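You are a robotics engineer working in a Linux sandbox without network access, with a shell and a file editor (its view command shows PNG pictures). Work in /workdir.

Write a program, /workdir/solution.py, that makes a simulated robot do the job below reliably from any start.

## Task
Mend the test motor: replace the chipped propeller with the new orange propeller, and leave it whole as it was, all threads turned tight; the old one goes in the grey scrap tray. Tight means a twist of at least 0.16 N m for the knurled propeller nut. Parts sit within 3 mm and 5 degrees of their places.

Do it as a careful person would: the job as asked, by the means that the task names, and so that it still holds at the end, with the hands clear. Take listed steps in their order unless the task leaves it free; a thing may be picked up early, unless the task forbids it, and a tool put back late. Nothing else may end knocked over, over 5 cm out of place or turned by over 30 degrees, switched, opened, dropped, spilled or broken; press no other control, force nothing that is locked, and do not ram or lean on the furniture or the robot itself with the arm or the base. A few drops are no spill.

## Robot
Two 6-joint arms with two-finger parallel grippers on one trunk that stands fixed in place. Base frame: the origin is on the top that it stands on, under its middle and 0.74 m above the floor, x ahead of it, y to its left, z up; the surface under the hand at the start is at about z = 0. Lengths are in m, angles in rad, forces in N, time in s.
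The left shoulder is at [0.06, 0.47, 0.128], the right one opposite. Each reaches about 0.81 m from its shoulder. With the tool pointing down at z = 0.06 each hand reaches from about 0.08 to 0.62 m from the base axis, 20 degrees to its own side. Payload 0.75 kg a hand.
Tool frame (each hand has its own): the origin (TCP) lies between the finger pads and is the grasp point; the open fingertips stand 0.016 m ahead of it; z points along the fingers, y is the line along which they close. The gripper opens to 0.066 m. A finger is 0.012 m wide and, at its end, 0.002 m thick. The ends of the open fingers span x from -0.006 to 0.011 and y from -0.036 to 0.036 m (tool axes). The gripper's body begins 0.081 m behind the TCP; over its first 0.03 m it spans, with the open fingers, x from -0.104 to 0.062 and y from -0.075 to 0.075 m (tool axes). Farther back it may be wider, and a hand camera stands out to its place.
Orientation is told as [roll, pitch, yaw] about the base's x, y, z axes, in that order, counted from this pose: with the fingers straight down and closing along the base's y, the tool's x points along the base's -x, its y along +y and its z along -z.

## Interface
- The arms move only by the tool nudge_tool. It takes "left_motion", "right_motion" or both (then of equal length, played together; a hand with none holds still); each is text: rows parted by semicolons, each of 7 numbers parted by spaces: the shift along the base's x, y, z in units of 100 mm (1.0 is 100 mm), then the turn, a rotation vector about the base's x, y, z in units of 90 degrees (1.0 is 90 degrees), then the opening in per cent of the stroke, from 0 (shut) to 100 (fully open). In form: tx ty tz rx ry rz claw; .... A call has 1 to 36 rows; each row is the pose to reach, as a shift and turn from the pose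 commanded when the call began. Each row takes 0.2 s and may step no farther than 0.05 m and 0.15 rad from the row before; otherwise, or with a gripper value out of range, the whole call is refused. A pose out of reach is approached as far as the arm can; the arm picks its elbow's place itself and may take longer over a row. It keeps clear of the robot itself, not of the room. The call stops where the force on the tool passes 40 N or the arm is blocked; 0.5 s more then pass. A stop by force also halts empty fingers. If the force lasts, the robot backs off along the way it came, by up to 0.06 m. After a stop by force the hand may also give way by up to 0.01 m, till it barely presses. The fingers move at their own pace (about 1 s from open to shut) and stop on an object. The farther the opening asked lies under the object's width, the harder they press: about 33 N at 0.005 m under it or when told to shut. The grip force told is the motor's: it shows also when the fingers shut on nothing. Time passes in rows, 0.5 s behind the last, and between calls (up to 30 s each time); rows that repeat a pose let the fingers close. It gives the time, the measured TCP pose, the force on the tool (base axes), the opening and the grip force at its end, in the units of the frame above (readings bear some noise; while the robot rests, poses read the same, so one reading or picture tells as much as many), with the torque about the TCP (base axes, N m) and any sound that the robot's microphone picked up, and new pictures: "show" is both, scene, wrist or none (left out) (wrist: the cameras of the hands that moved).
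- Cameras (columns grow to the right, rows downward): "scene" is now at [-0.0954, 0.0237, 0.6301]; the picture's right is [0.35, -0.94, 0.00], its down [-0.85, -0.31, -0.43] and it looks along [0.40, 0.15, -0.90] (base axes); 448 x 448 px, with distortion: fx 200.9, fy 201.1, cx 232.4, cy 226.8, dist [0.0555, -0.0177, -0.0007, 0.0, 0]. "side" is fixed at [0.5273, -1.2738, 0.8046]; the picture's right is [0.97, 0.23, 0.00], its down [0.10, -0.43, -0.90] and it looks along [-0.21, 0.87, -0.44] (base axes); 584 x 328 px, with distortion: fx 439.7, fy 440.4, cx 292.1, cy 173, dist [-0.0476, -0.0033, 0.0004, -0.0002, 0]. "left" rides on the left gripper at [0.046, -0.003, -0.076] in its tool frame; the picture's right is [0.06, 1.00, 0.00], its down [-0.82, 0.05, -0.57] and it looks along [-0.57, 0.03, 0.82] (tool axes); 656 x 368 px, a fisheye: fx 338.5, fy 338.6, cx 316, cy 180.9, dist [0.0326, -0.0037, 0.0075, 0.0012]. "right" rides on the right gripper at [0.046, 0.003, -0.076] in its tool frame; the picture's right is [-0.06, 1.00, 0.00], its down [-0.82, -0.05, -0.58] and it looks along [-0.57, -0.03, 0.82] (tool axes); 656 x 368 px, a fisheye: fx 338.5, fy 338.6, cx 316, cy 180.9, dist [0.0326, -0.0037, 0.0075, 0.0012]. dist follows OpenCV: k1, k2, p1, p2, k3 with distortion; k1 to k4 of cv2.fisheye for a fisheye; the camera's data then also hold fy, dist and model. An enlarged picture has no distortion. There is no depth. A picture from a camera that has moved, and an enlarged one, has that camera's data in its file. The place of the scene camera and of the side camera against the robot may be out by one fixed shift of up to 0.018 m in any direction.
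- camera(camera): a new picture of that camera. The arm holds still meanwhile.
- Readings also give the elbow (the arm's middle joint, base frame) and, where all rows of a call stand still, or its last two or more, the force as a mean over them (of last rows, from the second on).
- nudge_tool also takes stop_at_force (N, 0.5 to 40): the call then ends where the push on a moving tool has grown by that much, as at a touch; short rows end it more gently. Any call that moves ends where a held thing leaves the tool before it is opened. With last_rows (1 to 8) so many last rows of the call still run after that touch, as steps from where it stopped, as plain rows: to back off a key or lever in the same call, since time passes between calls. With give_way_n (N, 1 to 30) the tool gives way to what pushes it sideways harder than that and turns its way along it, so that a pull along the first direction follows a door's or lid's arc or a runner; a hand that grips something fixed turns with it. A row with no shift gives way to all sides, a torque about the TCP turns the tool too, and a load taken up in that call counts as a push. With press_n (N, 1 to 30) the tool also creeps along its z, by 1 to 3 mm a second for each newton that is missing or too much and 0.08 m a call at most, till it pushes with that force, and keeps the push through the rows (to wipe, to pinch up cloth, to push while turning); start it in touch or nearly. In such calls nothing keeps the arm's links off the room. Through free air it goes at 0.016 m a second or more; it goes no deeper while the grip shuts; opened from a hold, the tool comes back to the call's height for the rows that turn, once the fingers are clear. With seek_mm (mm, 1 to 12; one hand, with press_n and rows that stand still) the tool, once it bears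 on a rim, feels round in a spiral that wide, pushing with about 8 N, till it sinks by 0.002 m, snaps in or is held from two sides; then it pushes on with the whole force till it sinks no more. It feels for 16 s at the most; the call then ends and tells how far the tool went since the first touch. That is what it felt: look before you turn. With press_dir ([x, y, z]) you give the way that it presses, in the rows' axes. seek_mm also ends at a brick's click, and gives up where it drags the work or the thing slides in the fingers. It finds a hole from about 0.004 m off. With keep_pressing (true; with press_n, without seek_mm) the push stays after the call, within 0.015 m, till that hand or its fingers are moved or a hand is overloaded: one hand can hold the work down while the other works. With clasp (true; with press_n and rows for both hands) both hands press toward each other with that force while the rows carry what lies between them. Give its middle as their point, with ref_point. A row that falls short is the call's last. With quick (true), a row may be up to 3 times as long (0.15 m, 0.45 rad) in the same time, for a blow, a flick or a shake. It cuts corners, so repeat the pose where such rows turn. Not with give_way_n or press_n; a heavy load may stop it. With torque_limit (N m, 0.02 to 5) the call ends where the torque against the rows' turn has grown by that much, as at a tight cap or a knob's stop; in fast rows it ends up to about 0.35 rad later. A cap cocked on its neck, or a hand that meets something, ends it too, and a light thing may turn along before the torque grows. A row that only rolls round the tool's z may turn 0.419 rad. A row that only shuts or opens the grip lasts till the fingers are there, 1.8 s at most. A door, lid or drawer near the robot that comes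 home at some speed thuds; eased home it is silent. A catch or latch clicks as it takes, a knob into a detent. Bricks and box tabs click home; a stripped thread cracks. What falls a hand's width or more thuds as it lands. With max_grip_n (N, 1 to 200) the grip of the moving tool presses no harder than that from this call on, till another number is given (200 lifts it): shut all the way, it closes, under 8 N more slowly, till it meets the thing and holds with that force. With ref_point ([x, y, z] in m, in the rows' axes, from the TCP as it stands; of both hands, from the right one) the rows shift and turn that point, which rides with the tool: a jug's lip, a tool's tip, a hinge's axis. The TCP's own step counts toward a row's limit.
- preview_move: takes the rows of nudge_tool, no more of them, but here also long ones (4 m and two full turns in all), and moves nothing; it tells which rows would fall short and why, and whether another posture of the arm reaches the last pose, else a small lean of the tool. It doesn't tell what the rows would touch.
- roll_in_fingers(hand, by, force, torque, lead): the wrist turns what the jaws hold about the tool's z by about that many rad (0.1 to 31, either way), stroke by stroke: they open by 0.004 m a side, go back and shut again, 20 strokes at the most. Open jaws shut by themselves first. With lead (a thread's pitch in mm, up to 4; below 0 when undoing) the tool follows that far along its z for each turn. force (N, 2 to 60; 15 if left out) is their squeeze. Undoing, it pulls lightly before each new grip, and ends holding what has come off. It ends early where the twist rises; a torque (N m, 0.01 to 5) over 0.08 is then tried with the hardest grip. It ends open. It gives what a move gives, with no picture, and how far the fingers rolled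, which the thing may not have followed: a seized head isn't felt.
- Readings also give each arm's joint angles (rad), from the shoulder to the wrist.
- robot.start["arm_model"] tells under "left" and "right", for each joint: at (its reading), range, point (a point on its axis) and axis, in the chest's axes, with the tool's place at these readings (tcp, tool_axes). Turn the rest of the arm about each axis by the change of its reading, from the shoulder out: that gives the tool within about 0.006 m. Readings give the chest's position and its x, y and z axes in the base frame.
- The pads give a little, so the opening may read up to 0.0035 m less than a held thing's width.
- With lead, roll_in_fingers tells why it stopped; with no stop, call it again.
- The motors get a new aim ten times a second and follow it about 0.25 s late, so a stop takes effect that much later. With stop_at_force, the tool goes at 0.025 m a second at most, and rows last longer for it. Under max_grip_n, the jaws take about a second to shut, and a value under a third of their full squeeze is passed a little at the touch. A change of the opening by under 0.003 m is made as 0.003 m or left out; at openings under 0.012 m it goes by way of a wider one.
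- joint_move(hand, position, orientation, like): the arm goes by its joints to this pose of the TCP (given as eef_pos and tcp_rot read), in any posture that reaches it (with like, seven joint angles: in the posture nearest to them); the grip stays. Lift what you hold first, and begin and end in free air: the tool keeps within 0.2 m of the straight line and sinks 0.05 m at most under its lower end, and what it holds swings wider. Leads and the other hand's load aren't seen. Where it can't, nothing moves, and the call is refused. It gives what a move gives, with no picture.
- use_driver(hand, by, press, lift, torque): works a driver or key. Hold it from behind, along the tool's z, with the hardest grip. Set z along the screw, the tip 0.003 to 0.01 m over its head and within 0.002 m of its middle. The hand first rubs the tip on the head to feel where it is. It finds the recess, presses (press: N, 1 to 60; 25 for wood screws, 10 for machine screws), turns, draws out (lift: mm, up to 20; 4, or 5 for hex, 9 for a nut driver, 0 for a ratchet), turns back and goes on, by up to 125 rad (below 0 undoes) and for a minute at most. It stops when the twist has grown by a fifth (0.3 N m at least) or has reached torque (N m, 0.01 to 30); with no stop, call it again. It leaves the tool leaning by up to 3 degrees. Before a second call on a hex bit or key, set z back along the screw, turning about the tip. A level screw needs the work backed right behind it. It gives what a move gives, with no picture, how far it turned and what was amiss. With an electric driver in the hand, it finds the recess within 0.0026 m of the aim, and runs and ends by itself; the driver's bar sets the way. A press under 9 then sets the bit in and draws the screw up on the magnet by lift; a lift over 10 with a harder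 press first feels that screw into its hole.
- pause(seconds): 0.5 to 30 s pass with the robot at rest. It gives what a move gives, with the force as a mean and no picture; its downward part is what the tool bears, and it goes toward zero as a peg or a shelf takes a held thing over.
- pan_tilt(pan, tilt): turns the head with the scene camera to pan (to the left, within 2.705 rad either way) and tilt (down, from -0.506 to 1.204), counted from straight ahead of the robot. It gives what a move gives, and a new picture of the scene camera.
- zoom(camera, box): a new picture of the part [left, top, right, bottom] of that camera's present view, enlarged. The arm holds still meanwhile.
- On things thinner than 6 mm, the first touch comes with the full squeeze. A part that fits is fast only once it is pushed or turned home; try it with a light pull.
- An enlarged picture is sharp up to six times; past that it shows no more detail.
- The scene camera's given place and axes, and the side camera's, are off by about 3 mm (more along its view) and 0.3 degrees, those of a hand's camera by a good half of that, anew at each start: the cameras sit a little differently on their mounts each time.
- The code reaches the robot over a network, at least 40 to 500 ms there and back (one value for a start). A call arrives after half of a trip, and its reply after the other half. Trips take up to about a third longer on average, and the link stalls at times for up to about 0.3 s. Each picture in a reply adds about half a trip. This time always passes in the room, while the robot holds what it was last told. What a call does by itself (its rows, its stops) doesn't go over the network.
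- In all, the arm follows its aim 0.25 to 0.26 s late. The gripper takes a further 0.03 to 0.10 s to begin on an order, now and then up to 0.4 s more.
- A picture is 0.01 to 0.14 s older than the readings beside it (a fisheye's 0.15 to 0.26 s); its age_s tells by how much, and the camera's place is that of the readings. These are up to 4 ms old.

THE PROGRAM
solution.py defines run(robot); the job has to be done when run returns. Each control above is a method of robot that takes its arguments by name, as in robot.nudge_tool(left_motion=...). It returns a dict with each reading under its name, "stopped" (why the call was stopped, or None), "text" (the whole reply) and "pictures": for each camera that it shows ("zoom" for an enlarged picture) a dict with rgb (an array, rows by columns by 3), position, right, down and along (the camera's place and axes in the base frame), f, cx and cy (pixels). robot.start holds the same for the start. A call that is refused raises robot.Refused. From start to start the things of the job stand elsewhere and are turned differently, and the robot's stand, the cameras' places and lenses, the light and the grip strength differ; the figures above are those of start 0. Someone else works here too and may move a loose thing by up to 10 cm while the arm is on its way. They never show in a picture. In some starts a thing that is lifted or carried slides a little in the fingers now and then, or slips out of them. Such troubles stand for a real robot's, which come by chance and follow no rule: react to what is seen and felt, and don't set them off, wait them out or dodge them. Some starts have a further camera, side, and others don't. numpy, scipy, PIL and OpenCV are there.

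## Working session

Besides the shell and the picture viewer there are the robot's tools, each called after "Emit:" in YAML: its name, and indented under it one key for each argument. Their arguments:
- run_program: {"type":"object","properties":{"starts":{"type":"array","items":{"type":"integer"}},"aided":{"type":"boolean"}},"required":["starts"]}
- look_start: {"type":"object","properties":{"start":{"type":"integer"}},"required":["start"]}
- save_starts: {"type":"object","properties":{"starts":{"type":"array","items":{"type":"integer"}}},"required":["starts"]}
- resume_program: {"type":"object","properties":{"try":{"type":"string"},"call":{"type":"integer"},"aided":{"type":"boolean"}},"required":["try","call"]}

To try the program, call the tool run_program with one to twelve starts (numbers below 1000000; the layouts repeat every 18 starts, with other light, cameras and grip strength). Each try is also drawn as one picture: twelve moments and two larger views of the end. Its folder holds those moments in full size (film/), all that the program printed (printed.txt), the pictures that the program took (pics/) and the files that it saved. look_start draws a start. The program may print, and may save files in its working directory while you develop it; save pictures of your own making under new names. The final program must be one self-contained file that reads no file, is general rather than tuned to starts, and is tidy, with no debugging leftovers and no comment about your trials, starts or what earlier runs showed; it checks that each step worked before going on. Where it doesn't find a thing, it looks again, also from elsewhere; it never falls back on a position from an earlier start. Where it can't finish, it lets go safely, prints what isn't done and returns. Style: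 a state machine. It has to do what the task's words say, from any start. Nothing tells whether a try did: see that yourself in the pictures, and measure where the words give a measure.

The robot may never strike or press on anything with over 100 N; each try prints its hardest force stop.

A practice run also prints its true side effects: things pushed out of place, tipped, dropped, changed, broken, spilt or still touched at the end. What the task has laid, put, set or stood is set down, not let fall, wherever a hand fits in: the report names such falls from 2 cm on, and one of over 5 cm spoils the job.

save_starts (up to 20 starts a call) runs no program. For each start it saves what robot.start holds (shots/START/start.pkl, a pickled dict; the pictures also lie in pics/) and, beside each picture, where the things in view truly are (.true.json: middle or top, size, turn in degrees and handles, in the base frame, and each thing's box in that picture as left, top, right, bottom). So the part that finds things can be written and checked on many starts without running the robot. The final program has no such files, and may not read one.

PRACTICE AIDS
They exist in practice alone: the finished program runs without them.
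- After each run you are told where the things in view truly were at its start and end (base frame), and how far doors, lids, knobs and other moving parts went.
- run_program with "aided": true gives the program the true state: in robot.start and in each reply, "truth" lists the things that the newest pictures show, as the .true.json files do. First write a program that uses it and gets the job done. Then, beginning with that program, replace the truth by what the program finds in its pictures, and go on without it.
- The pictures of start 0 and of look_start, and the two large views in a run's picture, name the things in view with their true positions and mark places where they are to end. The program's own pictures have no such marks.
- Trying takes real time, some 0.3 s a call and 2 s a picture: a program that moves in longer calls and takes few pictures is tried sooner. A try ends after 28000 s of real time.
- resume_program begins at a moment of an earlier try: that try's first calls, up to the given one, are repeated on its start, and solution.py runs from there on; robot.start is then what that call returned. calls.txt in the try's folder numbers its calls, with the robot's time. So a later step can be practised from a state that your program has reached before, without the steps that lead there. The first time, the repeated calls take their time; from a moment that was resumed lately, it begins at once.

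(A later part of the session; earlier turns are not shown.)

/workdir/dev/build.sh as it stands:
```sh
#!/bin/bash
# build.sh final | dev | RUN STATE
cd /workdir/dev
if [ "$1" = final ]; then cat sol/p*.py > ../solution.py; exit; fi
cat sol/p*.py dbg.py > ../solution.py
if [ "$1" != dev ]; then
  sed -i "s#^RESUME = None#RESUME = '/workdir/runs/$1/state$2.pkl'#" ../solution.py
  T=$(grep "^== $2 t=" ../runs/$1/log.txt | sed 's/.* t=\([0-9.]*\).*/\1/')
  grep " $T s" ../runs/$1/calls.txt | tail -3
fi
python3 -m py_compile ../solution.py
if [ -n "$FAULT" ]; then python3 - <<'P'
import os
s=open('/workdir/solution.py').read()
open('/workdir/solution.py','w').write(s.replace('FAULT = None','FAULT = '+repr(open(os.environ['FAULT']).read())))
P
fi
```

```bash
cd /workdir/dev; sed -n 420,810p sol/p7_job.py
```

```text
        self.hold_skew, part.place, part.balked = nearest(yaw_of(arm.axes) - yaw, 0, math.pi), None, ()
        self.awkward, arm.least_width = abs(self.hold_pitch - self.stance[1]) > 0.1, part.width - 0.004

    def release(self, spread=0.016):
        if not self.holds(self.held):
            raise Trouble("it is no longer in the fingers")
        part, self.held = self.held, None
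        self.arm.grip(part.width + spread)

    def lift(self, part, yaw, pitch):
        """Take up a part over which the hand hovers, after a close look at it."""
        axes, top = tool_axes(yaw, pitch), part.place + part.height * UP
        self.arm.go(top + UP * 0.014 - axes @ PINCH, axes, pace=0.015)
        view = self.eyes.look()
        close = self.eyes.close_up(top) if part.rings else view
        top, score = part.find(close, top, 0.008, 0.0 if self.eyes.fixed else 0.004)
        if score < 0.65:
            self.lost = part
            self.back_away()
            raise Trouble("it is not where it was")
        if part is self.nut:
            self.nut_upside_down = countersink(close, top, part.rings[0]) > 6
        self.grasp(part, top, axes, part.yaw)
        self.back_away()

    def lay_down(self, part):
        """Set the held part down at the place meant for it; if that fails, the place counts as taken."""
        arm, spot = self.arm, part.place
        try:
            yaw, pitch = self.approach(part, self.hold_skew * part.has_blades, self.hold_pitch)
            axes = tool_axes(yaw, pitch)
            self.travel(self.tool_for(at(spot, 0.075), axes), yaw, pitch)
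            self.eyes.look()
            arm.go(self.tool_for(at(spot, 0.025), axes), axes, pace=0.015)
            self.check_hold()
            arm.slide(self.tool_for(at(spot, 0.006), axes), axes, step=0.008)
            arm.slide(self.tool_for(at(spot, 0.0005), axes), axes)
            if arm.place[2] > self.tool_for(at(spot, 0.0065), axes)[2]:
                raise Trouble("something is in the way")
        except Trouble:
            self.plan.room = np.minimum(self.plan.room, self.plan.distance(spot) + 0.015)
            raise
        part.place = at(arm.place + arm.axes @ self.hold, 0)
        self.release()
        self.rise()

    def swing(self, tips, yaw, pitch):
        """Bring the fingertips to a place and pitch the hand about them."""
        start = pitch_of(self.arm.axes)
        for between in np.linspace(start, pitch, 1 + round(abs(pitch - start) / 0.12)):
            axes = tool_axes(yaw, between)
            self.arm.go(tips - axes @ PINCH, axes, pace=0.015)

    def tip_down(self, spot, yaw, height):
        """With the hand pitched forth, lower what it holds till it touches the mat, and ease the fingers off it."""
        axes = tool_axes(yaw, TIP_FORTH)
        self.swing(at(spot, height + 0.012), yaw, TIP_FORTH)
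        self.arm.slide(at(spot, height - 0.007) - axes @ PINCH, axes, step=0.002)
        self.release(0.012)

    def over_motor(self, height, yaw, pitch, aside=np.zeros(3)):
        """Hover with the fingertips, or what they hold, over the shaft."""
        arm = self.arm
        place = at(self.stand, height) + aside - tool_axes(yaw, pitch) @ (self.hold if self.held else PINCH) * [1, 1, 0]
        if apart(arm.place, place) > 0.02 or abs(arm.joints[ROLL] - arm.roll_for(place, yaw)) > 0.5:
            self.travel(at(place, max(height, TRAVEL_HEIGHT)), yaw, pitch)
        arm.settle(place, arm.reaching(place, yaw, pitch, limit=STRETCH + 0.008), within=0.003, height=0.005)

    # ---- the states

    def survey(self, _):
        """Clear the view, then find the stand and the mat."""
        arm, eyes = self.arm, self.eyes
        self.park_other_arm()
        if not self.held:
            arm.grip(FULL_GAP)
        self.rest()
        tries = (self.visits[State.SURVEY, None] - 1) % 4
        eyes.turn_head(0.33 + 0.15 * math.sin(2 * tries), 1.0 - 0.05 * tries)
        view = eyes.overview()
        stand, yaw, _ = find_plate(view, BENCH, 0.26)
        eyes.find_mat(view, stand)
        eyes.register_head(view)
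        stand, yaw, share = find_plate(view, stand, 0.04)
        blades, orange = blade_direction(view, at(stand, BLADE_HEIGHT)) if self.stance is None else (self.blade_yaw, 1)
        if share < 0.3 or orange < 0.4:
            raise Trouble("the motor does not show")
        self.stand, self.blade_yaw = at(stand, 0), nearest(yaw, blades, math.pi / 2)
        self.plan = eyes.find_mat(view, self.stand)
        arm.place_error = at(eyes.head_shift, 0)
        self.choose_stance()
        self.travel(at(self.stand, 0.23 if self.held else 0.2) - 0.03 * heading(self.stance[0]) * (not self.held), *self.stance)
        place, yaw, share = find_plate(eyes.look(), self.stand, 0.08)
        if not eyes.fixed or share < 0.3:
            raise Trouble("the hand's camera does not show the stand on its mat")
        eyes.correct_head(view, at(place - self.stand, 0), np.eye(3))
        self.stand, self.blade_yaw = at(place, 0), nearest(yaw, self.blade_yaw, math.pi / 2)
        self.plan = eyes.find_mat(view, self.stand)
        self.choose_stance()
        if self.tray is None:
            self.see_propeller(self.new, view)
            self.see_tray(view, at([0.28, 0.0], TRAY_RIM), 0.3)
        self.surveyed = True

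    def park_other_arm(self):
        other = Arm(self.robot, "right")
        other.come_to_rest()
        if other.place[1] > OTHER_REST[1] + 0.07:
            shift = OTHER_REST - other.place
            if other.send([(shift * k / 16, np.zeros(3), 100) for k in range(1, 17)]):
                raise Trouble("the right arm could not get out of the way")

    def see_tray(self, view, guess, span):
        place, yaw, share = find_rectangle(view, guess, span, TRAY_HALVES, np.arange(0, math.pi, 0.04), 0.002)
        if share < 0.4:
            raise Trouble("the tray does not show")
        self.tray = place, yaw

    def see_propeller(self, part, view):
        for guess in propeller_candidates(view, at(BENCH, part.height / 2), 0.32):
            top, score = find_ring(view, part.rings, at(guess, part.height), 0.02, cell=0.0007)
            if score > 0.6:
                part.place, part.yaw = at(top, 0), blade_direction(view, at(top, part.height / 2))[0]
                return
        raise Trouble(f"the {part.name} does not show")

    def take_off(self, part):
        arm, axes = self.arm, tool_axes(*self.stance)
        self.open_for(part)
        self.over_motor(0.165 if part is self.spinner else 0.15, *self.stance)
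        view = self.eyes.look()
        self.see_shaft()
        top = self.top_on_motor(part)
        self.grasp(part, top, axes, blade_direction(view, at(top, BLADE_HEIGHT))[0])
        self.on_motor.remove(part)
        self.crooked, self.snapped, arm.heard = self.crooked and not part.has_blades, False, ""
        axes = tool_axes(self.stance[0], self.hold_pitch)
        if not arm.slide(self.tool_for(at(self.stand, SHAFT_TIP + 0.006), axes), axes, step=0.006):
            arm.slide(self.tool_for(top - UP * part.height, axes), axes)
            self.release()
            self.on_motor.append(part)
            if part is self.nut:
                self.nut_state = "loose"
            raise Trouble("it does not come off")

    def set_aside(self, part):
        part.place, part.yaw = self.free_spot(part)
        self.lay_down(part)

    def pick_up(self, part):
        way = self.sight(part)
        if way is None:
            self.lost = part
            raise Trouble("it is not where it was")
        self.lift(part, *way)

    def turn_over(self, nut):
        """Tip the nut onto its rim, take it anew from above, and tip it on to its other face."""
        spot, yaw = self.tipping_spot(nut)
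        nut.place = spot
        self.lay_down(nut)
        self.hover(nut, yaw + math.pi, TIP_BACK)
        self.eyes.look()
        self.lift(nut, yaw + math.pi, TIP_BACK)
        self.travel(at(spot, 0.06), yaw, TIP_FORTH)
        self.tip_down(spot, yaw, nut.width / 2)
        self.swing(at(spot, nut.width / 2 + 0.004), yaw, 0.0)
        self.eyes.look()
        self.grasp(nut, at(spot, (nut.width + nut.height) / 2), tool_axes(yaw), yaw)
        self.tip_down(spot, yaw, nut.width / 2)
        nut.place, self.nut_upside_down = spot, False
        self.back_away()

    def put_on(self, part):
        arm, (yaw, pitch) = self.arm, self.stance
        aside = heading(nearest(yaw + math.pi / 2, bearing(arm.shoulder - self.stand), math.pi))
        self.over_motor(TRAVEL_HEIGHT, yaw, self.hold_pitch, 0.015 * heading(yaw) + 0.045 * aside)
        self.check_hold()
        self.see_shaft()
        if not any(self.thread(part, attempt) for attempt in range(3)):
            self.awkward = True
            raise Trouble("it does not go onto the shaft")
        self.release()
        part.place, self.lost = self.stand, part
        if not self.mount(part):
            raise Trouble("it does not show on the shaft")

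    def thread(self, part, attempt):
        """Lower the held part over the shaft to its seat; gives whether it got there, else draws it off again."""
        arm, yaw = self.arm, self.stance[0]
        seat = part.seat + (NUT_RUN if part is self.nut else 0.001 if part is self.spinner else 0)
        self.over_motor(self.tool_for(UP * (SHAFT_TIP + 0.01), arm.axes)[2], yaw, self.hold_pitch)
        if not self.check_hold():
            return False
        if part.has_blades:
            yaw = nearest(self.blade_yaw + self.hold_skew, yaw, math.pi)
        axes = tool_axes(yaw, self.hold_pitch)
        aim = self.stand + 0.0006 * math.sqrt(attempt) * heading(2.4 * attempt + self.visits[State.PUT_ON, part])
        arm.settle(self.tool_for(at(aim, SHAFT_TIP + 0.004), axes), axes, within=0.0004, height=0.002)
        if arm.slide(self.tool_for(at(aim, SHAFT_TIP - 0.005), axes), axes, step=0.0025):
            arm.slide(self.tool_for(at(aim, seat), axes), axes, step=0.004)
        if arm.place[2] < self.tool_for(at(aim, seat + 0.004), axes)[2]:
            return True
        arm.slide(self.tool_for(at(aim, SHAFT_TIP + 0.008), axes), axes, step=0.006)
        return False

    def snap_on(self, spinner):
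        """Press the spinner home with the fingertips on its dome."""
        arm, axes = self.arm, tool_axes(*self.stance)
        if "snap" not in arm.heard:
            self.over_motor(0.165, *self.stance)
            self.see_shaft()
            arm.grip(0.016, FULL_GRIP)
            place = self.top_on_motor(spinner) - 0.002 * UP - axes @ PINCH
            arm.settle(at(place, arm.place[2]), axes, within=0.0008, height=0.004)
            arm.slide(place - 0.003 * UP, axes)
            arm.press(34, until="snap")
            self.open_for(spinner)
            self.rise()
        self.snapped = "snap" in arm.heard
        if not self.snapped:
            raise Trouble("it does not snap home")

    def straddle_nut(self, roll):
        """Set the open fingers round the nut, their turning axis on its middle, and note how high it stands."""
        arm, nut = self.arm, self.nut
        yaw = roll + bearing(self.stand - arm.place_error - arm.shoulder)
        if arm.place[2] > 0.135 or abs(arm.joints[ROLL] - roll) > 0.3:
            self.open_for(nut)
            self.over_motor(0.15, yaw, 0.0)
            self.eyes.look()
            self.see_shaft()
            place = self.top_on_motor(nut) + (NUT_GRIP + 0.002) * UP
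            if not arm.slide(place, arm.reaching(place, yaw, limit=0.594), step=0.008):
                raise Trouble("the fingers met something")
        self.eyes.look()
        heights = nut.seat + nut.height + np.arange(-0.001, NUT_RUN + 0.002, 0.0005)
        height, score = ring_on_shaft(self.see_shaft(0.003), nut.rings, self.stand, heights)
        if score > 0.5:
            self.nut_rise = float(np.clip(height - nut.seat - nut.height, 0, NUT_RUN))
        place = self.top_on_motor(nut) + NUT_GRIP * UP
        arm.settle(place, arm.reaching(place, yaw, limit=0.594), within=0.0008, height=0.0015)

    def grip_nut(self, force):
        self.arm.grip(0, force)
        if not self.holds(self.nut):
            raise Trouble("the fingers missed the nut")
        self.nut_state = "loose"

    def stroke(self, start, force, **options):
        """Turn the nut through the wrist's range and swing the open fingers back; gives whether it was stopped."""
        arm = self.arm
        self.grip_nut(force)
        stopped = arm.roll(-start, **options)
        rise = (arm.joints[ROLL] - start) / (2 * math.pi) * THREAD_PITCH
        self.nut_rise = float(np.clip(self.nut_rise + rise, 0, NUT_RUN))
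        arm.grip(self.nut.width + 0.01)
        arm.roll(start)
        return stopped

    def unscrew(self, nut):
        for _ in range(14):
            self.straddle_nut(-STROKE_END)
            risen = self.nut_rise > NUT_RUN - 0.0015
            if self.stroke(-STROKE_END, FULL_GRIP if self.nut_rise < 0.0015 else 15):
                raise Trouble("the turn was stopped")
            self.turns_undone += STROKE_END / math.pi
            if risen and self.turns_undone > NUT_RUN / THREAD_PITCH + 0.5:
                self.nut_state = "free"
                return
        raise Trouble("the nut does not rise")

    def screw_on(self, nut):
        self.turns_undone = 0.0
        for _ in range(14):
            self.straddle_nut(STROKE_END)
            if self.nut_state == "free" and self.nut_rise < 0.002:
                self.nut_upside_down = True
                raise Trouble("it has not caught the thread")
            stopped = self.stroke(STROKE_END, 15, pace=0.2 if self.nut_rise < 0.0025 else 0.41, torque_limit=0.09)
            if stopped and self.nut_rise < 0.002 and self.tighten():
                self.nut_state = "tight"
                self.over_motor(0.165, *self.stance)
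                return self.see_blades(self.eyes.look())
        raise Trouble("the nut does not come tight")

    def tighten(self):
        """Turn the seated nut in small steps till it takes the twist; gives whether it did."""
        arm, idle, twists = self.arm, [], []
        self.straddle_nut(STROKE_END)
        for _ in range(4):
            arm.roll(arm.aim[ROLL] - 0.05)
            idle.append(arm.twist)
        self.grip_nut(FULL_GRIP)
        for _ in range(24):
            arm.roll(arm.aim[ROLL] - 0.05)
            twists.append(arm.twist - np.mean(idle[1:]))
            if len(twists) > 1 and min(twists[-2:]) > TIGHT_AIM:
                break
        arm.grip(self.nut.width + 0.01)
        return np.mean(sorted(twists)[-2:]) > TIGHT

    def scrap(self, part):
        arm, eyes = self.arm, self.eyes
        self.rise()
        before = eyes.overview(self.tray[0], 0.26)
        self.see_tray(before, self.tray[0], 0.12)
        middle, along = self.tray
        yaw = nearest(along, 0, math.pi) + self.hold_skew
        spot = middle + 0.004 * heading(nearest(along + math.pi / 2, bearing(middle - arm.shoulder), math.pi))
        self.travel(at(spot, 0.1), yaw, self.hold_pitch, along)
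        self.check_hold()
        yaw = nearest(along, 0, math.pi) + self.hold_skew
        axes = arm.reaching(at(spot, 0.065), yaw, self.hold_pitch, along)
        arm.settle(self.tool_for(at(spot, 0.04), axes), axes, within=0.003, height=0.005)
        eyes.look()
        near_end = middle + 0.11 * heading(nearest(along, bearing(before.place - middle), math.pi))
        if likeness(before, eyes.overview(middle, 0.26), near_end, 0.045) < 0.5:
            raise Trouble("the tray has moved")
        lean = np.linalg.norm(turn_of(axes @ tool_axes(yaw, self.hold_pitch).T))
        arm.slide(self.tool_for(at(spot, TRAY_FLOOR + 0.001 + 0.012 * lean), axes), axes, step=0.006)
        self.release(0.008)
        part.place, part.yaw, self.lost = self.on_floor(spot), along, part
        arm.go(arm.place - 0.04 * axes[:, 2], axes, pace=0.01)
        top, score = part.find(eyes.look(), part.place + part.height * UP, 0.022, cell=0.0004)
        self.rise()
        if score < 0.6 or not self.in_tray(top):
            raise Trouble("it does not show in the tray")
        part.place, self.lost, self.scrapped = self.on_floor(top), None, True

    def lookouts(self, near, start):
        """Pictures of a place and its surroundings, then of what the motor hides; each with its middle."""
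        for middle in [near] + [near + 0.22 * heading(turn) for turn in start + np.arange(6) * math.pi / 3]:
            self.rest()
            yield self.eyes.overview(middle, 0.15), middle
        for middle in (near, self.stand)[:1 + (apart(near, self.stand) > 0.08)]:
            for yaw in start + np.arange(3) * 2 * math.pi / 3:
                place = at([min(middle[0], self.eyes.mat[1, 0] - 0.05), middle[1]], 0.22) - 0.04 * heading(yaw)
                if abs(self.arm.roll_for(place, yaw)) < STROKE_END:
                    self.travel(place, yaw)
                    yield self.eyes.look(), middle

    def likely_places(self, part, view, middle):
        """Where a picture seems to show a part, the likeliest first."""
        found = []
        for step in np.mgrid[-3:4, -3:4].reshape(2, -1).T:
            guess = self.on_floor(middle + at(0.04 * step, 0)) + part.height * UP
            if view.shows(view.project(guess)):
                top, score = part.recognise(view, guess, 0.03, cell=0.0006)
                if score > 0.55 and all(apart(top, other.place) > 0.02 for other in self.lying_about(part)):
                    found.append((score, *self.on_floor(top)))
        return [np.array(entry[1:]) for entry in sorted(found, reverse=True)]

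    def search(self, part):
        near, tried, visit = part.place, [], self.visits[State.SEARCH, part]
        if (apart(near, self.stand) < 0.06 or visit > 1) and self.mount(part):
            return
        for view, middle in self.lookouts(near, 0.7 * visit):
            for place in self.likely_places(part, view, middle)[:4]:
                if all(apart(place, other) > 0.015 for other in tried) and apart(place, self.stand) > 0.03:
                    tried.append(place)
                    if self.confirm(part, place):
                        self.lost, self.scrapped = None, self.in_tray(part.place) if part is self.old else self.scrapped
                        return
        part.place = near
        raise Trouble("it cannot be found")

    def confirm(self, part, place):
        part.place = place
        try:
            return self.sight(part) is not None
        except Trouble as trouble:
            print(f"While looking for the {part.name}: {trouble}")
            return False

    def inspect(self, _):
        self.over_motor(0.17, *self.stance)
        self.see_blades(self.see_shaft())
        self.rest()
        old = self.old
        top, score = old.find(self.eyes.overview(old.place, 0.14), old.place + old.height * UP, 0.03, cell=0.0006)
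        if (score < 0.55 or not self.in_tray(top)) and self.visits[State.INSPECT, None] == 1:
            self.lost = old
            raise Trouble("the chipped propeller does not show in the tray")
        self.inspected = True


def run(robot):
    Job(robot).work()
```

```bash
cd /workdir/dev; cat sol/p6_eyes.py dbg.py st.sh ed.py; cat f_flip.py f_drop.py
```

```text
# ---------------------------------------------------------------- looking

BENCH = np.array([0.34, 0.14, 0.0])      # the middle of what the arm can work on
BENCH_HALF = 0.34


class Eyes:
    """The hand's camera and the scene camera, with their pictures put into the grid's frame."""

    def __init__(self, robot, arm):
        self.robot, self.arm = robot, arm
        self.lens = View(robot.start["pictures"][arm.side])
        self.told_mount = arm.axes.T @ (self.lens.place - arm.place)
        self.mount, self.mount_axes, self.mount_fit = self.told_mount, arm.axes.T @ self.lens.axes, 0.0
        self.head, self.head_shift, self.head_turn = None, np.zeros(3), np.eye(3)
        self.mat = np.array([[-1.0, -1.0], [1.0, 1.0]])
        self.fixed = False
        self.measure_mount(self.lens, arm.place, arm.axes)

    def on_mat(self, x, y):
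        return (x > self.mat[0, 0]) & (x < self.mat[1, 0]) & (y > self.mat[0, 1]) & (y < self.mat[1, 1])

    def measure_mount(self, view, place, axes):
        """Learn where the camera sits on the hand from where it shows the open fingers."""
        if self.arm.width > FULL_GAP - 0.0005:
            offset, share = finger_offset(view, place, axes)
            if share > self.mount_fit:
                self.mount, self.mount_fit = self.told_mount - offset, share

    def hand_view(self, picture):
        """A picture of the hand's camera, posed by the arm's known error; and the tool's pose as read."""
        view, arm = View(picture), self.arm
        axes = arm.read_axes if "dist" not in picture else view.axes @ self.mount_axes.T
        place = view.place - axes @ self.told_mount
        if "dist" in picture and self.mount_fit < 0.9:
            self.measure_mount(view, place, axes)
        view.place = place + arm.place_error + arm.axes_error @ axes @ self.mount
        view.axes = arm.axes_error @ view.axes
        return view, place, axes

    def look(self):
        """A picture from the hand; where it shows the grid, the arm learns its true pose from it."""
        side = self.arm.side
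        self.arm.come_to_rest()
        view, place, axes = self.hand_view(self.robot.camera(camera=side)["pictures"][side])
        self.fixed = register(view, self.on_mat)
        if self.fixed:
            true_axes = view.axes @ self.mount_axes.T
            self.arm.axes_error = true_axes @ axes.T
            self.arm.place_error = view.place - true_axes @ self.mount - place
        return view

    def zoom(self, camera, wide, point, half):
        middle = wide.project(point)
        half = np.clip(half * wide.focal[0] / np.linalg.norm(point - wide.place), wide.size[0] / 12, wide.size[1] / 2 - 1)
        middle = np.clip(middle, half, wide.size - half)
        return self.robot.zoom(camera=camera, box=[int(x) for x in (*middle - half, *middle + half)])["pictures"]["zoom"]

    def close_up(self, point, half=0.024):
        """An enlarged picture from the hand."""
        self.arm.come_to_rest()
        self.lens.place, self.lens.axes = self.arm.place + self.arm.axes @ self.mount, self.arm.axes @ self.mount_axes
        return self.hand_view(self.zoom(self.arm.side, self.lens, point, half))[0]

    def head_view(self, picture):
        view = View(picture)
        view.place, view.axes = view.place + self.head_shift, self.head_turn @ view.axes
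        return view

    def turn_head(self, pan, tilt):
        self.head_shift, self.head_turn = np.zeros(3), np.eye(3)
        self.head = View(self.robot.pan_tilt(pan=pan, tilt=tilt)["pictures"]["scene"])

    def overview(self, point=BENCH, half=BENCH_HALF):
        """An enlarged picture from the head."""
        return self.head_view(self.zoom("scene", self.head, point, half))

    def correct_head(self, view, shift, turn):
        """Shift and turn a picture from the head, and all that follow."""
        self.head_shift, self.head_turn = self.head_shift + shift, turn @ self.head_turn
        for each in (view, self.head):
            each.place, each.axes = each.place + shift, turn @ each.axes

    def register_head(self, view):
        place, axes = view.place, view.axes
        found = register(view, self.on_mat)
        shift, turn = view.place - place, view.axes @ axes.T
        view.place, view.axes = place, axes
        self.correct_head(view, shift, turn)
        return found

    def find_mat(self, view, near):
        """Note the bounds of the mat round a place; gives a plan with the room that is free on it."""
        plan = Plan(view, BENCH, 0.42, 0.003)
        green = (plan.draw(is_green(view.rgb).astype(np.float32)) > 0.5) & plan.seen
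        green = cv2.morphologyEx(green.astype(np.uint8), cv2.MORPH_OPEN, np.ones((3, 3), np.uint8))
        labels = cv2.connectedComponents(green, connectivity=4)[1]
        counts = np.bincount(labels[(plan.distance(near) < 0.2) & (green > 0)], minlength=2)
        if counts.max() < 500:
            raise Trouble("the mat does not show")
        mat = labels == counts.argmax()
        self.mat = np.array([[f(plan.x[mat]), f(plan.y[mat])] for f in (np.min, np.max)]) + [[-0.006], [0.006]]
        mat = cv2.morphologyEx((green & self.on_mat(plan.x, plan.y)).astype(np.uint8), cv2.MORPH_CLOSE, np.ones((3, 3), np.uint8))
        plan.room = cv2.distanceTransform(mat, cv2.DIST_L2, 5) * plan.cell
        return plan




# ================= development wrapper
import pickle, traceback, os
np.set_printoptions(precision=1, suppress=True, linewidth=200)
RESUME = None
TINT = [0, 0]
FAULT = None
def log(*a):
    with open('log.txt', 'a') as f: print(*a, file=f)
_print = print
def print(*a, file=None):
    if file: return _print(*a, file=file)
    _print(*a); log('!!', *a)
class Proxy:
    def __init__(s, robot):
        s._r = robot; s.start = robot.start; s.Refused = robot.Refused; s.t = robot.start.get('time_s', 0); s.truth = {}; s.n = 0
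    def __getattr__(s, k):
        f = getattr(s._r, k)
        def g(**kw):
            r = f(**kw); s.t = r.get('time_s', s.t); s.n += 1
            for o in r.get('truth') or []: s.truth[o['name']] = dict(o, t=s.t)
            for l in r.get('text', '').split('\n'):
                if 'sound' in l.lower() or 'heard' in l.lower(): log('      SOUND', s.t, l, {k: v for k, v in r.items() if 'hear' in k or 'sound' in k})
            if r.get('stopped'): log('      STOP', s.t, k, r['stopped'])
            return r
        return g
def mm(x): return np.round(np.asarray(x, float) * 1000, 1)
def wrap(owner, name, after):
    f = owner[name] if isinstance(owner, dict) else getattr(owner, name)
    def g(*a, **k):
        r = f(*a, **k)
        try: after(r, *a, **k)
        except Exception: traceback.print_exc()
        return r
    if isinstance(owner, dict): owner[name] = g
    else: setattr(owner, name, g)
def run(robot):
    P = Proxy(robot); G = globals(); G = Job.work.__globals__
    def say(*a): log('   ', *a)
    wrap(Eyes, 'look', lambda r, e: say('look', P.t, e.fixed, mm(e.arm.place_error), np.degrees(turn_of(e.arm.axes_error)), 'tcp', mm(e.arm.place)))
    wrap(G, 'blade_direction', lambda r, *a: say('blades', round(math.degrees(r[0]), 1), round(r[1], 2)))
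    wrap(G, 'find_rectangle', lambda r, v, g, sp, h, *a: h is TRAY_HALVES and say('trayshare', round(r[2], 2)))
    wrap(G, 'tint_round', lambda r, *a: TINT.__setitem__(slice(None), r))
    wrap(G, 'countersink', lambda r, *a: say('sink', round(r, 1)))
    def swung(r, j, tips, *a):
        P.camera(camera='scene'); o = P.truth.get('knurled propeller nut'); say('swing', P.t, 'tips', mm(j.arm.place + j.arm.axes @ PINCH), 'aim', mm(tips), 'pitch', round(math.degrees(pitch_of(j.arm.axes))), 'F', j.arm.force, 'NU', o and (o['t'], mm(o['centre']), o['tilt']))
    wrap(Job, 'swing', swung); wrap(Job, 'tip_down', swung); wrap(Job, 'tipping_spot', lambda r, *a: say('tipspot', mm(r[0]), round(math.degrees(r[1]))))
    wrap(G, 'likeness', lambda r, *a: say('likeness', round(r, 2)))
    _rest = Arm.come_to_rest
    def come_to_rest(a):
        p, st = a.read_place, a.still; _rest(a)
        if not st and np.abs(a.read_place - p).max() > 0.0004: say('creep', mm(a.read_place - p))
    Arm.come_to_rest = come_to_rest
    import zlib
    def pose(v):
        with open('poses.txt', 'a') as f: f.write(f'{zlib.crc32(np.ascontiguousarray(v.rgb).tobytes())} {P.t} ' + ' '.join(f'{x:.6f}' for x in np.r_[v.place, v.axes.ravel()]) + '\n')
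    for nm in ('look', 'close_up', 'overview'): wrap(Eyes, nm, lambda r, *a, **k: pose(r))
    wrap(G, 'ring_tilt', lambda r, v, rad, m, *a: say('tilt', mm(r[0] - m), round(math.degrees(r[1]), 1)))
    wrap(G, 'ring_on_shaft', lambda r, *a: say('onshaft', mm(r[0]), round(r[1], 2)))
    wrap(G, 'find_ring', lambda r, v, rad, g, *a, **k: len(rad) == 1 and say('tip', mm(r[0][:2]), 'd', mm(r[0] - g)[:2], round(r[1], 2)))
    wrap(Arm, 'press', lambda r, a, *b, **k: say('press', P.t, r, 'tcp', mm(a.place), 'F', a.force, mm(a.width)))
    wrap(G, 'find_plate', lambda r, *a: say('plate', mm(r[0][:2]), round(math.degrees(r[1]), 1), round(r[2], 2)))
    wrap(Part, 'find', lambda r, p, v, g, *a, **k: (k.get('cell') != 0.0006 and a[-1] != 0.0006) and say('find', p.name, mm(r[0]), 'd', mm(r[0] - g), round(r[1], 2)))
    wrap(Part, 'recognise', lambda r, p, v, g, *a, **k: (k.get('cell') != 0.0006 or r[1] > 0.5) and say('recog', p.name, round(r[1], 2), 'tint %.2f %.2f' % tuple(TINT)))
    wrap(Job, 'approach', lambda r, j, p, *a, **k: say('approach', mm(p.place), np.degrees(r)))
    wrap(Job, 'likely_places', lambda r, *a: say('likely', [mm(x) for x in r]))
    wrap(Job, 'see_tray', lambda r, j, *a: say('tray', mm(j.tray[0]), round(math.degrees(j.tray[1]), 1)))
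    wrap(Job, 'check_hold', lambda r, j: say('hold', r, mm(j.hold), round(math.degrees(j.hold_skew), 1)))
    wrap(Job, 'choose_stance', lambda r, j: say('stance', np.degrees(j.stance), 'mount', mm(j.eyes.mount - j.eyes.told_mount), round(j.eyes.mount_fit, 2), 'mat', mm(j.eyes.mat).ravel()))
    wrap(Arm, 'slide', lambda r, a, p, *b, **k: say('slide', P.t, r, mm(p - a.place), 'z', mm(a.place[2]), 'F', a.force))
    wrap(Arm, 'settle', lambda r, a, p, *b, **k: say('settle', P.t, mm(p - a.place)))
    wrap(Arm, 'grip', lambda r, a, g, *b: say('grip', P.t, mm(g), mm(a.width), 'tcp', mm(a.place), 'F', a.force))
    wrap(Arm, 'roll', lambda r, a, to, **k: say('roll', P.t, round(to, 2), round(a.joints[ROLL], 3), 'T', a.twist, 'tcp', mm(a.place), 'F', a.force, mm(a.width)))
    if RESUME:
        job = pickle.load(open(RESUME, 'rb')) if False else None
        job = Job.__new__(Job); job.__dict__ = unpack(pickle.load(open(RESUME, 'rb')), P)
    else:
        job = Job(P)
    step = job.next_step; count = [0]
    if FAULT: exec(FAULT, dict(G, job=job, P=P, say=say))
    def next_step():
        st, part = step(); count[0] += 1
        names = ('stand', 'nut', 'washer', 'spinner', 'propeller')
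        log(f'== {count[0]} t={P.t} {st.name} {part.name if part else ""}', ' '.join(f"[{n.split()[0][:5]}{n.split()[-1][:3]} {mm(o['centre'])} {o['yaw']:.0f} {o['tilt']:.0f}]" for n, o in P.truth.items() if any(k in n for k in names) and 'centre' in o))
        pickle.dump(pack(job), open(f'state{count[0]}.pkl', 'wb'))
        return st, part
    job.next_step = next_step
    try: job.work()
    except SystemExit: pass
def pack(job):
    parts = [k for k, v in job.__dict__.items() if isinstance(v, Part) and k not in ('held', 'lost')]
    def p(v):
        if isinstance(v, Part): return ('PART', [k for k in parts if getattr(job, k) is v][0])
        if isinstance(v, (Arm, Eyes, View, Plan)): return ('OBJ', type(v).__name__, {k: p(x) for k, x in v.__dict__.items() if k not in ('robot', 'arm', 'tone')})
        if isinstance(v, list): return [p(x) for x in v]
        return v
    return {k: p(v) for k, v in job.__dict__.items() if k not in ('robot', 'visits') and k not in parts and not callable(v)}, {k: getattr(job, k).__dict__ for k in parts}
def unpack(data, robot):
    d, ps = data; parts = {}
    for k, v in ps.items(): parts[k] = Part.__new__(Part); parts[k].__dict__ = v
    def u(v):
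        if isinstance(v, tuple) and len(v) and isinstance(v[0], str) and v[0] == 'PART': return parts[v[1]]
        if isinstance(v, tuple) and len(v) and isinstance(v[0], str) and v[0] == 'OBJ':
            c = dict(Arm=Arm, Eyes=Eyes, View=View, Plan=Plan)[v[1]]; o = c.__new__(c); o.__dict__ = {k: u(x) for k, x in v[2].items()}
            if c is View: o.tone = 50 * np.log(o.rgb.astype(np.float32) + 12)
            return o
        if isinstance(v, list): return [u(x) for x in v]
        return v
    d = {k: u(v) for k, v in d.items()}; d.update(parts, robot=robot, visits=Counter())
    d['arm'].__dict__.setdefault('least_width', -1.0); d.setdefault('nut_upside_down', False)
    d['arm'].robot = d['eyes'].robot = robot; d['eyes'].arm = d['arm']
    return d
#!/bin/bash
# st.sh RUN from to [width]
awk -v a=$2 -v b=$3 '/^== /{n=$2} n>=a && n<=b' /workdir/runs/$1/log.txt | grep -v creep | sed 's/motorsta/ST/; s/orangpro/NEW/; s/whitecon/SP/; s/chipppro/OLD/; s/thickwas/WA/; s/knurlnut/NU/; s/  */ /g' | cut -c1-${4:-230}
def sub(f, a, b):
    f='/workdir/dev/'+{'J':'sol/p7_job.py','A':'sol/p5_arm.py','F':'sol/p4_find.py','E':'sol/p6_eyes.py','V':'sol/p1_view.py','H':'sol/p0_head.py','G':'sol/p2_grid.py','X':'sol/p3_edges.py','D':'dbg.py'}.get(f,f)
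    s=open(f).read(); assert s.count(a)==1, (f,s.count(a),a); open(f,'w').write(s.replace(a,b))
import random
rnd = random.Random(int(abs(P.start['left_eef_pos'][0]) * 1e6))
blind = rnd.random() < 0.4
say('BLIND', blind)
_to = job.take_off
done = []
def take_off(part):
    _to(part)
    if part is job.nut and not done:
        done.append(1); job.nut_upside_down = True
job.take_off = take_off
_li = job.lift
def lift(part, *a):
    _li(part, *a)
    if blind: job.nut_upside_down = False
job.lift = lift
import random, time
rnd = random.Random(int(abs(P.start['left_eef_pos'][0]) * 1e6))
_sa = job.set_aside
done = []
def set_aside(part):
    if part is job.nut and not done:
        done.append(1)
        h = rnd.uniform(0.15, 0.185)
        job.arm.go(at(job.arm.place, h), job.arm.axes, pace=0.015)
        say('DROP at', h)
        job.arm.grip(0.03)
        P.pause(seconds=3)
        job.arm.grip(0)
        job.arm.least_width = part.width - 0.004
    return _sa(part)
job.set_aside = set_aside
```

```bash
cd /workdir/dev; ./build.sh final; ls -d ../runs/051*; for r in 133 140; do echo "#### $r"; grep -n '^!!\|^== ' ../runs/051_start$r/log.txt | cut -c1-110 | head -50; done
```

```text
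../runs/051_start131
../runs/051_start132
../runs/051_start133
../runs/051_start134
../runs/051_start135
../runs/051_start136
../runs/051_start137
../runs/051_start138
../runs/051_start139
../runs/051_start140
../runs/051_start141
../runs/051_start142
#### 133
2:== 1 t=0.0 SURVEY  
15:== 2 t=19.6 TAKE_OFF spinner [motorsta [315. 147.  61.] -25 0] [orangpro [296. 281.   6.] -5 0] [whitecon [
28:== 3 t=42.6 SET_ASIDE spinner [motorsta [315. 147.  61.] -25 0] [orangpro [296. 281.   6.] -5 0] [whitecon 
39:== 4 t=60.5 UNSCREW nut [motorsta [315. 147.  61.] -25 0] [orangpro [296. 281.   6.] -5 0] [whitecon [344. 
110:== 5 t=172.3 TAKE_OFF nut [motorsta [315. 146.  61.] -25 0] [orangpro [296. 281.   6.] -5 0] [whitecon [34
122:== 6 t=186.6 TURN_OVER nut [motorsta [315. 146.  61.] -25 0] [orangpro [296. 281.   6.] -5 0] [whitecon [3
143:!! TURN_OVER (nut): the fingers met something
144:== 7 t=308.3 TAKE_OFF washer [motorsta [315. 146.  61.] -25 0] [orangpro [296. 281.   6.] -5 0] [whitecon 
152:!! TAKE_OFF (washer): the fingers met something
153:== 8 t=431.8 TAKE_OFF washer [motorsta [315. 146.  61.] -25 0] [orangpro [296. 281.   6.] -5 0] [whitecon 
161:!! TAKE_OFF (washer): the fingers met something
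163:== 9 t=541.5 TAKE_OFF washer [motorsta [315. 146.  61.] -25 0] [orangpro [296. 281.   6.] -5 0] [whitecon 
171:!! TAKE_OFF (washer): the fingers met something
173:== 10 t=651.9 TAKE_OFF washer [motorsta [315. 146.  61.] -25 0] [orangpro [296. 281.   6.] -5 0] [whitecon
180:!! TAKE_OFF (washer): the fingers met something
182:== 11 t=762.3 TAKE_OFF washer [motorsta [315. 146.  61.] -25 0] [orangpro [296. 281.   6.] -5 0] [whitecon
189:!! TAKE_OFF (washer): the fingers met something
191:== 12 t=871.9 TAKE_OFF washer [motorsta [315. 146.  61.] -25 0] [orangpro [296. 281.   6.] -5 0] [whitecon
198:!! TAKE_OFF (washer): the fingers met something
199:== 13 t=982.4 TAKE_OFF washer [motorsta [315. 146.  61.] -25 0] [orangpro [296. 281.   6.] -5 0] [whitecon
207:!! TAKE_OFF (washer): the fingers met something
209:== 14 t=1092.8 TAKE_OFF washer [motorsta [315. 146.  61.] -25 0] [orangpro [296. 281.   6.] -5 0] [whiteco
216:!! TAKE_OFF (washer): the fingers met something
217:== 15 t=1201.9 TAKE_OFF washer [motorsta [315. 146.  61.] -25 0] [orangpro [296. 281.   6.] -5 0] [whiteco
225:!! TAKE_OFF (washer): the fingers met something
226:== 16 t=1311.5 TAKE_OFF washer [motorsta [315. 146.  61.] -25 0] [orangpro [296. 281.   6.] -5 0] [whiteco
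233:!! TAKE_OFF (washer): the fingers met something
234:== 17 t=1422.0 TAKE_OFF washer [motorsta [315. 146.  61.] -25 0] [orangpro [296. 281.   6.] -5 0] [whiteco
235:!! Not done: the new propeller is not on the motor; the nut is not on the motor; the spinner is not on the
#### 140
2:== 1 t=0.0 SURVEY  
15:== 2 t=19.6 TAKE_OFF spinner [motorsta [411.  73.  61.] -110 0] [orangpro [337. 238.   6.] -176 0] [whiteco
27:== 3 t=49.7 SET_ASIDE spinner [motorsta [411.  73.  61.] -110 0] [orangpro [337. 238.   6.] -176 0] [whitec
38:== 4 t=72.6 UNSCREW nut [motorsta [411.  73.  61.] -110 0] [orangpro [337. 238.   6.] -176 0] [whitecon [27
109:== 5 t=210.7 TAKE_OFF nut [motorsta [411.  73.  61.] -110 0] [orangpro [337. 238.   6.] -176 0] [whitecon 
121:== 6 t=236.8 TURN_OVER nut [motorsta [411.  73.  61.] -110 0] [orangpro [337. 238.   6.] -176 0] [whitecon
143:!! TURN_OVER (nut): a move was stopped (stopped in row 1 (left hand): the force on the tool passed its lim
144:== 7 t=299.6 TAKE_OFF washer [motorsta [411.  73.  61.] -110 0] [orangpro [337. 238.   6.] -176 0] [whitec
155:== 8 t=345.0 SET_ASIDE washer [motorsta [411.  73.  61.] -110 0] [orangpro [337. 238.   6.] -176 0] [white
167:== 9 t=371.4 TAKE_OFF chipped propeller [motorsta [411.  73.  61.] -110 0] [orangpro [337. 238.   6.] -176
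179:== 10 t=406.7 SCRAP chipped propeller [motorsta [411.  73.  61.] -110 0] [orangpro [337. 238.   6.] -176 0
196:== 11 t=438.4 PICK_UP new propeller [motorsta [411.  73.  61.] -110 0] [orangpro [337. 238.   6.] -176 0] 
211:== 12 t=465.8 PUT_ON new propeller [motorsta [411.  73.  61.] -110 0] [orangpro [337. 238. 172.] -175 0] [
238:== 13 t=505.8 PICK_UP washer [motorsta [411.  73.  61.] -110 0] [orangpro [411.  73.  83.] -110 0] [whitec
250:== 14 t=539.6 PUT_ON washer [motorsta [411.  73.  61.] -110 0] [orangpro [411.  73.  83.] -110 0] [whiteco
277:== 15 t=576.2 PICK_UP nut [motorsta [411.  73.  61.] -110 0] [orangpro [411.  73.  83.] -110 0] [whitecon 
291:== 16 t=602.6 PUT_ON nut [motorsta [411.  73.  61.] -110 0] [orangpro [411.  73.  83.] -110 0] [whitecon [
318:== 17 t=642.8 SCREW_ON nut [motorsta [411.  73.  61.] -110 0] [orangpro [411.  73.  83.] -110 0] [whitecon
408:== 18 t=834.3 PICK_UP spinner [motorsta [411.  73.  61.] -110 0] [orangpro [411.  73.  83.] -110 0] [white
422:== 19 t=865.2 PUT_ON spinner [motorsta [411.  73.  61.] -110 0] [orangpro [411.  73.  83.] -110 0] [whitec
447:== 20 t=905.9 SNAP_ON spinner [motorsta [411.  73.  61.] -110 0] [orangpro [411.  73.  83.] -110 0] [white
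458:== 21 t=949.2 INSPECT  [motorsta [411.  73.  61.] -110 0] [orangpro [411.  73.  83.] -110 0] [whitecon [41
464:== 22 t=958.4 DONE  [motorsta [411.  73.  61.] -110 0] [orangpro [411.  73.  83.] -110 0] [whitecon [411. 
465:!! The motor is mended.
```

```bash
cd /workdir/dev; ./st.sh 051_start133 6 7 200 | cut -c1-200; echo; ./st.sh 051_start140 6 6 260; grep -n 'short\|reach' ../runs/051_start133/calls.txt | head
```

```text
== 6 t=186.6 TURN_OVER nut [ST [315. 146. 61.] -25 0] [NEW [296. 281. 6.] -5 0] [SP [344. 351. 24.] 81 0] [OLD [306. 151. 83.] -25 0] [WA [315. 146. 93.] -25 0] [NU [315. 143. 135.] 79 0]
 tipspot [325. 368. 0.] 315
 approach [325. 368. 0.] [332.3 -0.2]
 look 200.8 True [19.9 0.3 -0.2] [ 4.9 -0.6 -3.1] tcp [321.5 368. 95.8]
 look 203.8 True [19. -1.2 -0.4] [ 4.2 -0.4 -4. ] tcp [326.1 365.8 42.7]
 find nut [324.4 366.6 33.4] d [-0. 0.1 -3.4] 0.89
 tilt [-0. -0. 0.] -0.1
 hold True [1.8 0.1 9.3] 0.3
 slide 206.1 True [ 0.5 -0.1 0.1] z 29.2 F [ 1.4 -0.1 4.1]
 slide 207.7 True [-0.1 -0.4 0.1] z 23.7 F [ 1. -1.6 4.1]
 grip 208.8 42.0 42.5 tcp [326.5 367.6 23.6] F [-2.9 0.6 0.8]
 look 221.4 True [ 8.1 -5.2 -8.8] [ 2.8 3.6 -2.5] tcp [231.2 445.7 140.9]
 look 224.9 True [ 10.1 -11.6 -7.3] [ 3.1 1. -4.6] tcp [300.8 378.2 93.3]
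 find nut [323.7 367.4 14. ] d [-1.4 -1. 0. ] 0.99
 sink 0.7
 settle 240.0 [ 22.2 -5.8 -45.4]
 slide 307.2 False [ 60.9 -12.1 -586. ] z 604.6 F [-3.6 0.3 -4.7]
!! TURN_OVER (nut): the fingers met something
== 7 t=308.3 TAKE_OFF washer [ST [315. 146. 61.] -25 0] [NEW [296. 281. 6.] -5 0] [SP [344. 351. 24.] 81 0] [OLD [306. 151. 83.] -25 0] [WA [315. 146. 93.] -25 0] [NU [307. 372. 7.] -103 0]
 settle 345.9 [ 56.7 -4.7 -51. ]
 look 347.1 True [24.1 -4. 0.3] [ 3.1 -3.9 -1.3] tcp [286.8 154.6 208.9]
 tip [331.3 141.3] d [-0.2 -0. ] 0.99
 blades 154.6 0.5
 settle 366.4 [ 53.5 -6.5 -53.9]
 slide 430.8 False [ 75.2 -43.3 -361.1] z 472.2 F [ -4.5 4.7 -10.5]
!! TAKE_OFF (washer): the fingers met something

== 6 t=236.8 TURN_OVER nut [ST [411. 73. 61.] -110 0] [NEW [337. 238. 6.] -176 0] [SP [271. 153. 24.] -16 0] [OLD [414. 82. 83.] -110 0] [WA [411. 73. 93.] -110 0] [NU [411. 76. 134.] -26 1]
 tipspot [325. 314. 0.] 292
 approach [325. 314. 0.] [297.9 -0. ]
 look 248.1 True [ 17.7 -13.6 1.4] [-1.5 -4. -1.4] tcp [328.4 316. 93.2]
 look 251.9 True [ 18.1 -14.7 0.3] [-1.6 -4. -1.6] tcp [326. 309.1 43.2]
 find nut [325. 311.6 35.6] d [ 0.2 0.3 -0.2] 0.96
 tilt [ 0. -0. -0.1] 0.2
 hold True [2.7 0.3 7.6] 0.1
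 slide 255.4 True [-0.2 -0.3 0.1] z 27.5 F [ 1.4 -0.8 3.5]
 slide 257.5 True [-0.7 0.2 -0.3] z 22.4 F [-1.3 1.2 2.6]
 grip 259.0 42.0 41.9 tcp [327.2 311. 22.4] F [-5.3 2.8 0.4]
 look 272.9 False [ 18.1 -14.7 0.3] [-1.6 -4. -1.6] tcp [279.9 421.8 149.3]
 look 278.1 True [11.9 0. -1.7] [ 3.3 -2.5 0.1] tcp [315. 339.8 38. ]
 find nut [324.5 314. 14. ] d [-1.2 0.2 0. ] 0.99
 sink 0.0
 settle 283.3 [ 0.3 -0.6 0.4]
 slide 286.4 True [ 0.2 0.9 -0.5] z 19.1 F [-3.9 2.1 8.6]
 STOP 294.0 nudge_tool stopped in row 1 (left hand): the force on the tool passed its limit at 45 N (the readings are from after the stop); the commanded pose is now the measured one
!! TURN_OVER (nut): a move was stopped (stopped in row 1 (left hand): the force on the tool passed its limit at 45 N (the readings are from after the stop); the commanded pose is now the measured one)
```

```bash
cd /workdir/dev; awk 'NR>=1' ../runs/051_start133/calls.txt | sed -n 1,3p | cut -c1-300; grep -n ' 2[01][0-9]\.[0-9]* s' ../runs/051_start133/calls.txt | cut -c1-220 | tail -32
```

```text
1 1.1 s pause
2 4.9 s nudge_tool
3 5.7 s joint_move
145:145 200.8 s pause
146:146 200.8 s camera
147:147 202.7 s nudge_tool
148:148 203.8 s pause
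149:149 203.8 s camera
150:150 204.1 s zoom
151:151 205.3 s nudge_tool
152:152 206.1 s nudge_tool
153:153 206.9 s nudge_tool
154:154 207.7 s nudge_tool
155:155 208.8 s nudge_tool
156:156 211.7 s nudge_tool
157:157 216.7 s nudge_tool
158:158 219.3 s nudge_tool
```

```bash
cd /workdir/dev; for r in 131 135 137 138 139; do echo "#### $r"; grep -n '^!!' ../runs/051_start$r/log.txt | cut -c1-130 | uniq -f1 | head -12; done; grep -n '^== ' ../runs/051_start135/log.txt | cut -c1-60 | head -24
```

```text
#### 131
84:!! UNSCREW (nut): the turn was stopped
358:!! SCREW_ON (nut): it has not caught the thread
586:!! The motor is mended.
#### 135
95:!! UNSCREW (nut): the turn was stopped
101:!! UNSCREW (nut): the motor does not show where it was
182:!! UNSCREW (nut): the turn was stopped
223:!! UNSCREW (nut): the motor does not show where it was
247:!! UNSCREW (nut): the turn was stopped
500:!! SCREW_ON (nut): it has not caught the thread
610:!! SCREW_ON (nut): the motor does not show where it was
658:!! SURVEY: the motor is out of reach
690:!! Not done: the spinner is not on the motor; the nut is not tight; the spinner has not snapped home.
#### 137
264:!! PICK_UP (washer): it is not where it was
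293:!! PUT_ON (washer): a move was stopped (stopped in row 9 (left hand): the held thing left the tool; the commanded pose is now 
377:!! PUT_ON (washer): it does not go onto the shaft
486:!! PUT_ON (nut): it does not go onto the shaft
517:!! PUT_ON (nut): a move was stopped (stopped in row 19 (left hand): the held thing left the tool; the commanded pose is now th
554:!! SEARCH (nut): it cannot be found
967:!! Not done: the nut is not on the motor; the spinner is not on the motor; the nut is not tight; the spinner has not snapped h
#### 138
327:!! TURN_OVER (nut): it is not where it was
392:!! SCREW_ON (nut): it has not caught the thread
622:!! The motor is mended.
#### 139
140:!! TURN_OVER (nut): it is not where it was
470:!! The motor is mended.
2:== 1 t=0.0 SURVEY  
16:== 2 t=21.7 TAKE_OFF spinner [motorsta [444.  46.  61.] -
29:== 3 t=54.6 SET_ASIDE spinner [motorsta [444.  46.  61.] 
40:== 4 t=86.3 UNSCREW nut [motorsta [444.  46.  61.] -98 0]
96:== 5 t=203.8 UNSCREW nut [motorsta [451.  31.  61.] -97 0
102:== 6 t=213.2 SURVEY  [motorsta [451.  31.  61.] -97 0] [
112:== 7 t=235.5 UNSCREW nut [motorsta [451.  31.  61.] -97 
131:== 8 t=283.5 SURVEY  [motorsta [477.  13.  61.] -98 0] [
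141:== 9 t=306.6 UNSCREW nut [motorsta [477.  13.  61.] -98 
158:== 10 t=354.1 SURVEY  [motorsta [479.  10.  61.] -97 0] 
168:== 11 t=378.4 UNSCREW nut [motorsta [479.  10.  61.] -97
183:== 12 t=421.1 UNSCREW nut [motorsta [477.  12.  61.] -96
200:== 13 t=451.9 UNSCREW nut [motorsta [474.  14.  61.] -96
218:== 14 t=490.6 UNSCREW nut [motorsta [478.   6.  61.] -98
224:== 15 t=499.9 SURVEY  [motorsta [478.   6.  61.] -98 0] 
233:== 16 t=524.1 UNSCREW nut [motorsta [478.   6.  61.] -98
249:== 17 t=564.4 UNSCREW nut [motorsta [476.   7.  61.] -98
263:== 18 t=592.4 TAKE_OFF nut [motorsta [477.   6.  61.] -9
275:== 19 t=635.3 TURN_OVER nut [motorsta [477.   6.  61.] -
313:== 20 t=783.4 TAKE_OFF washer [motorsta [477.   6.  61.]
325:== 21 t=824.8 SET_ASIDE washer [motorsta [477.   6.  61.
337:== 22 t=856.8 TAKE_OFF chipped propeller [motorsta [477.
349:== 23 t=899.4 SCRAP chipped propeller [motorsta [477.   
366:== 24 t=935.9 PICK_UP new propeller [motorsta [477.   6.
```

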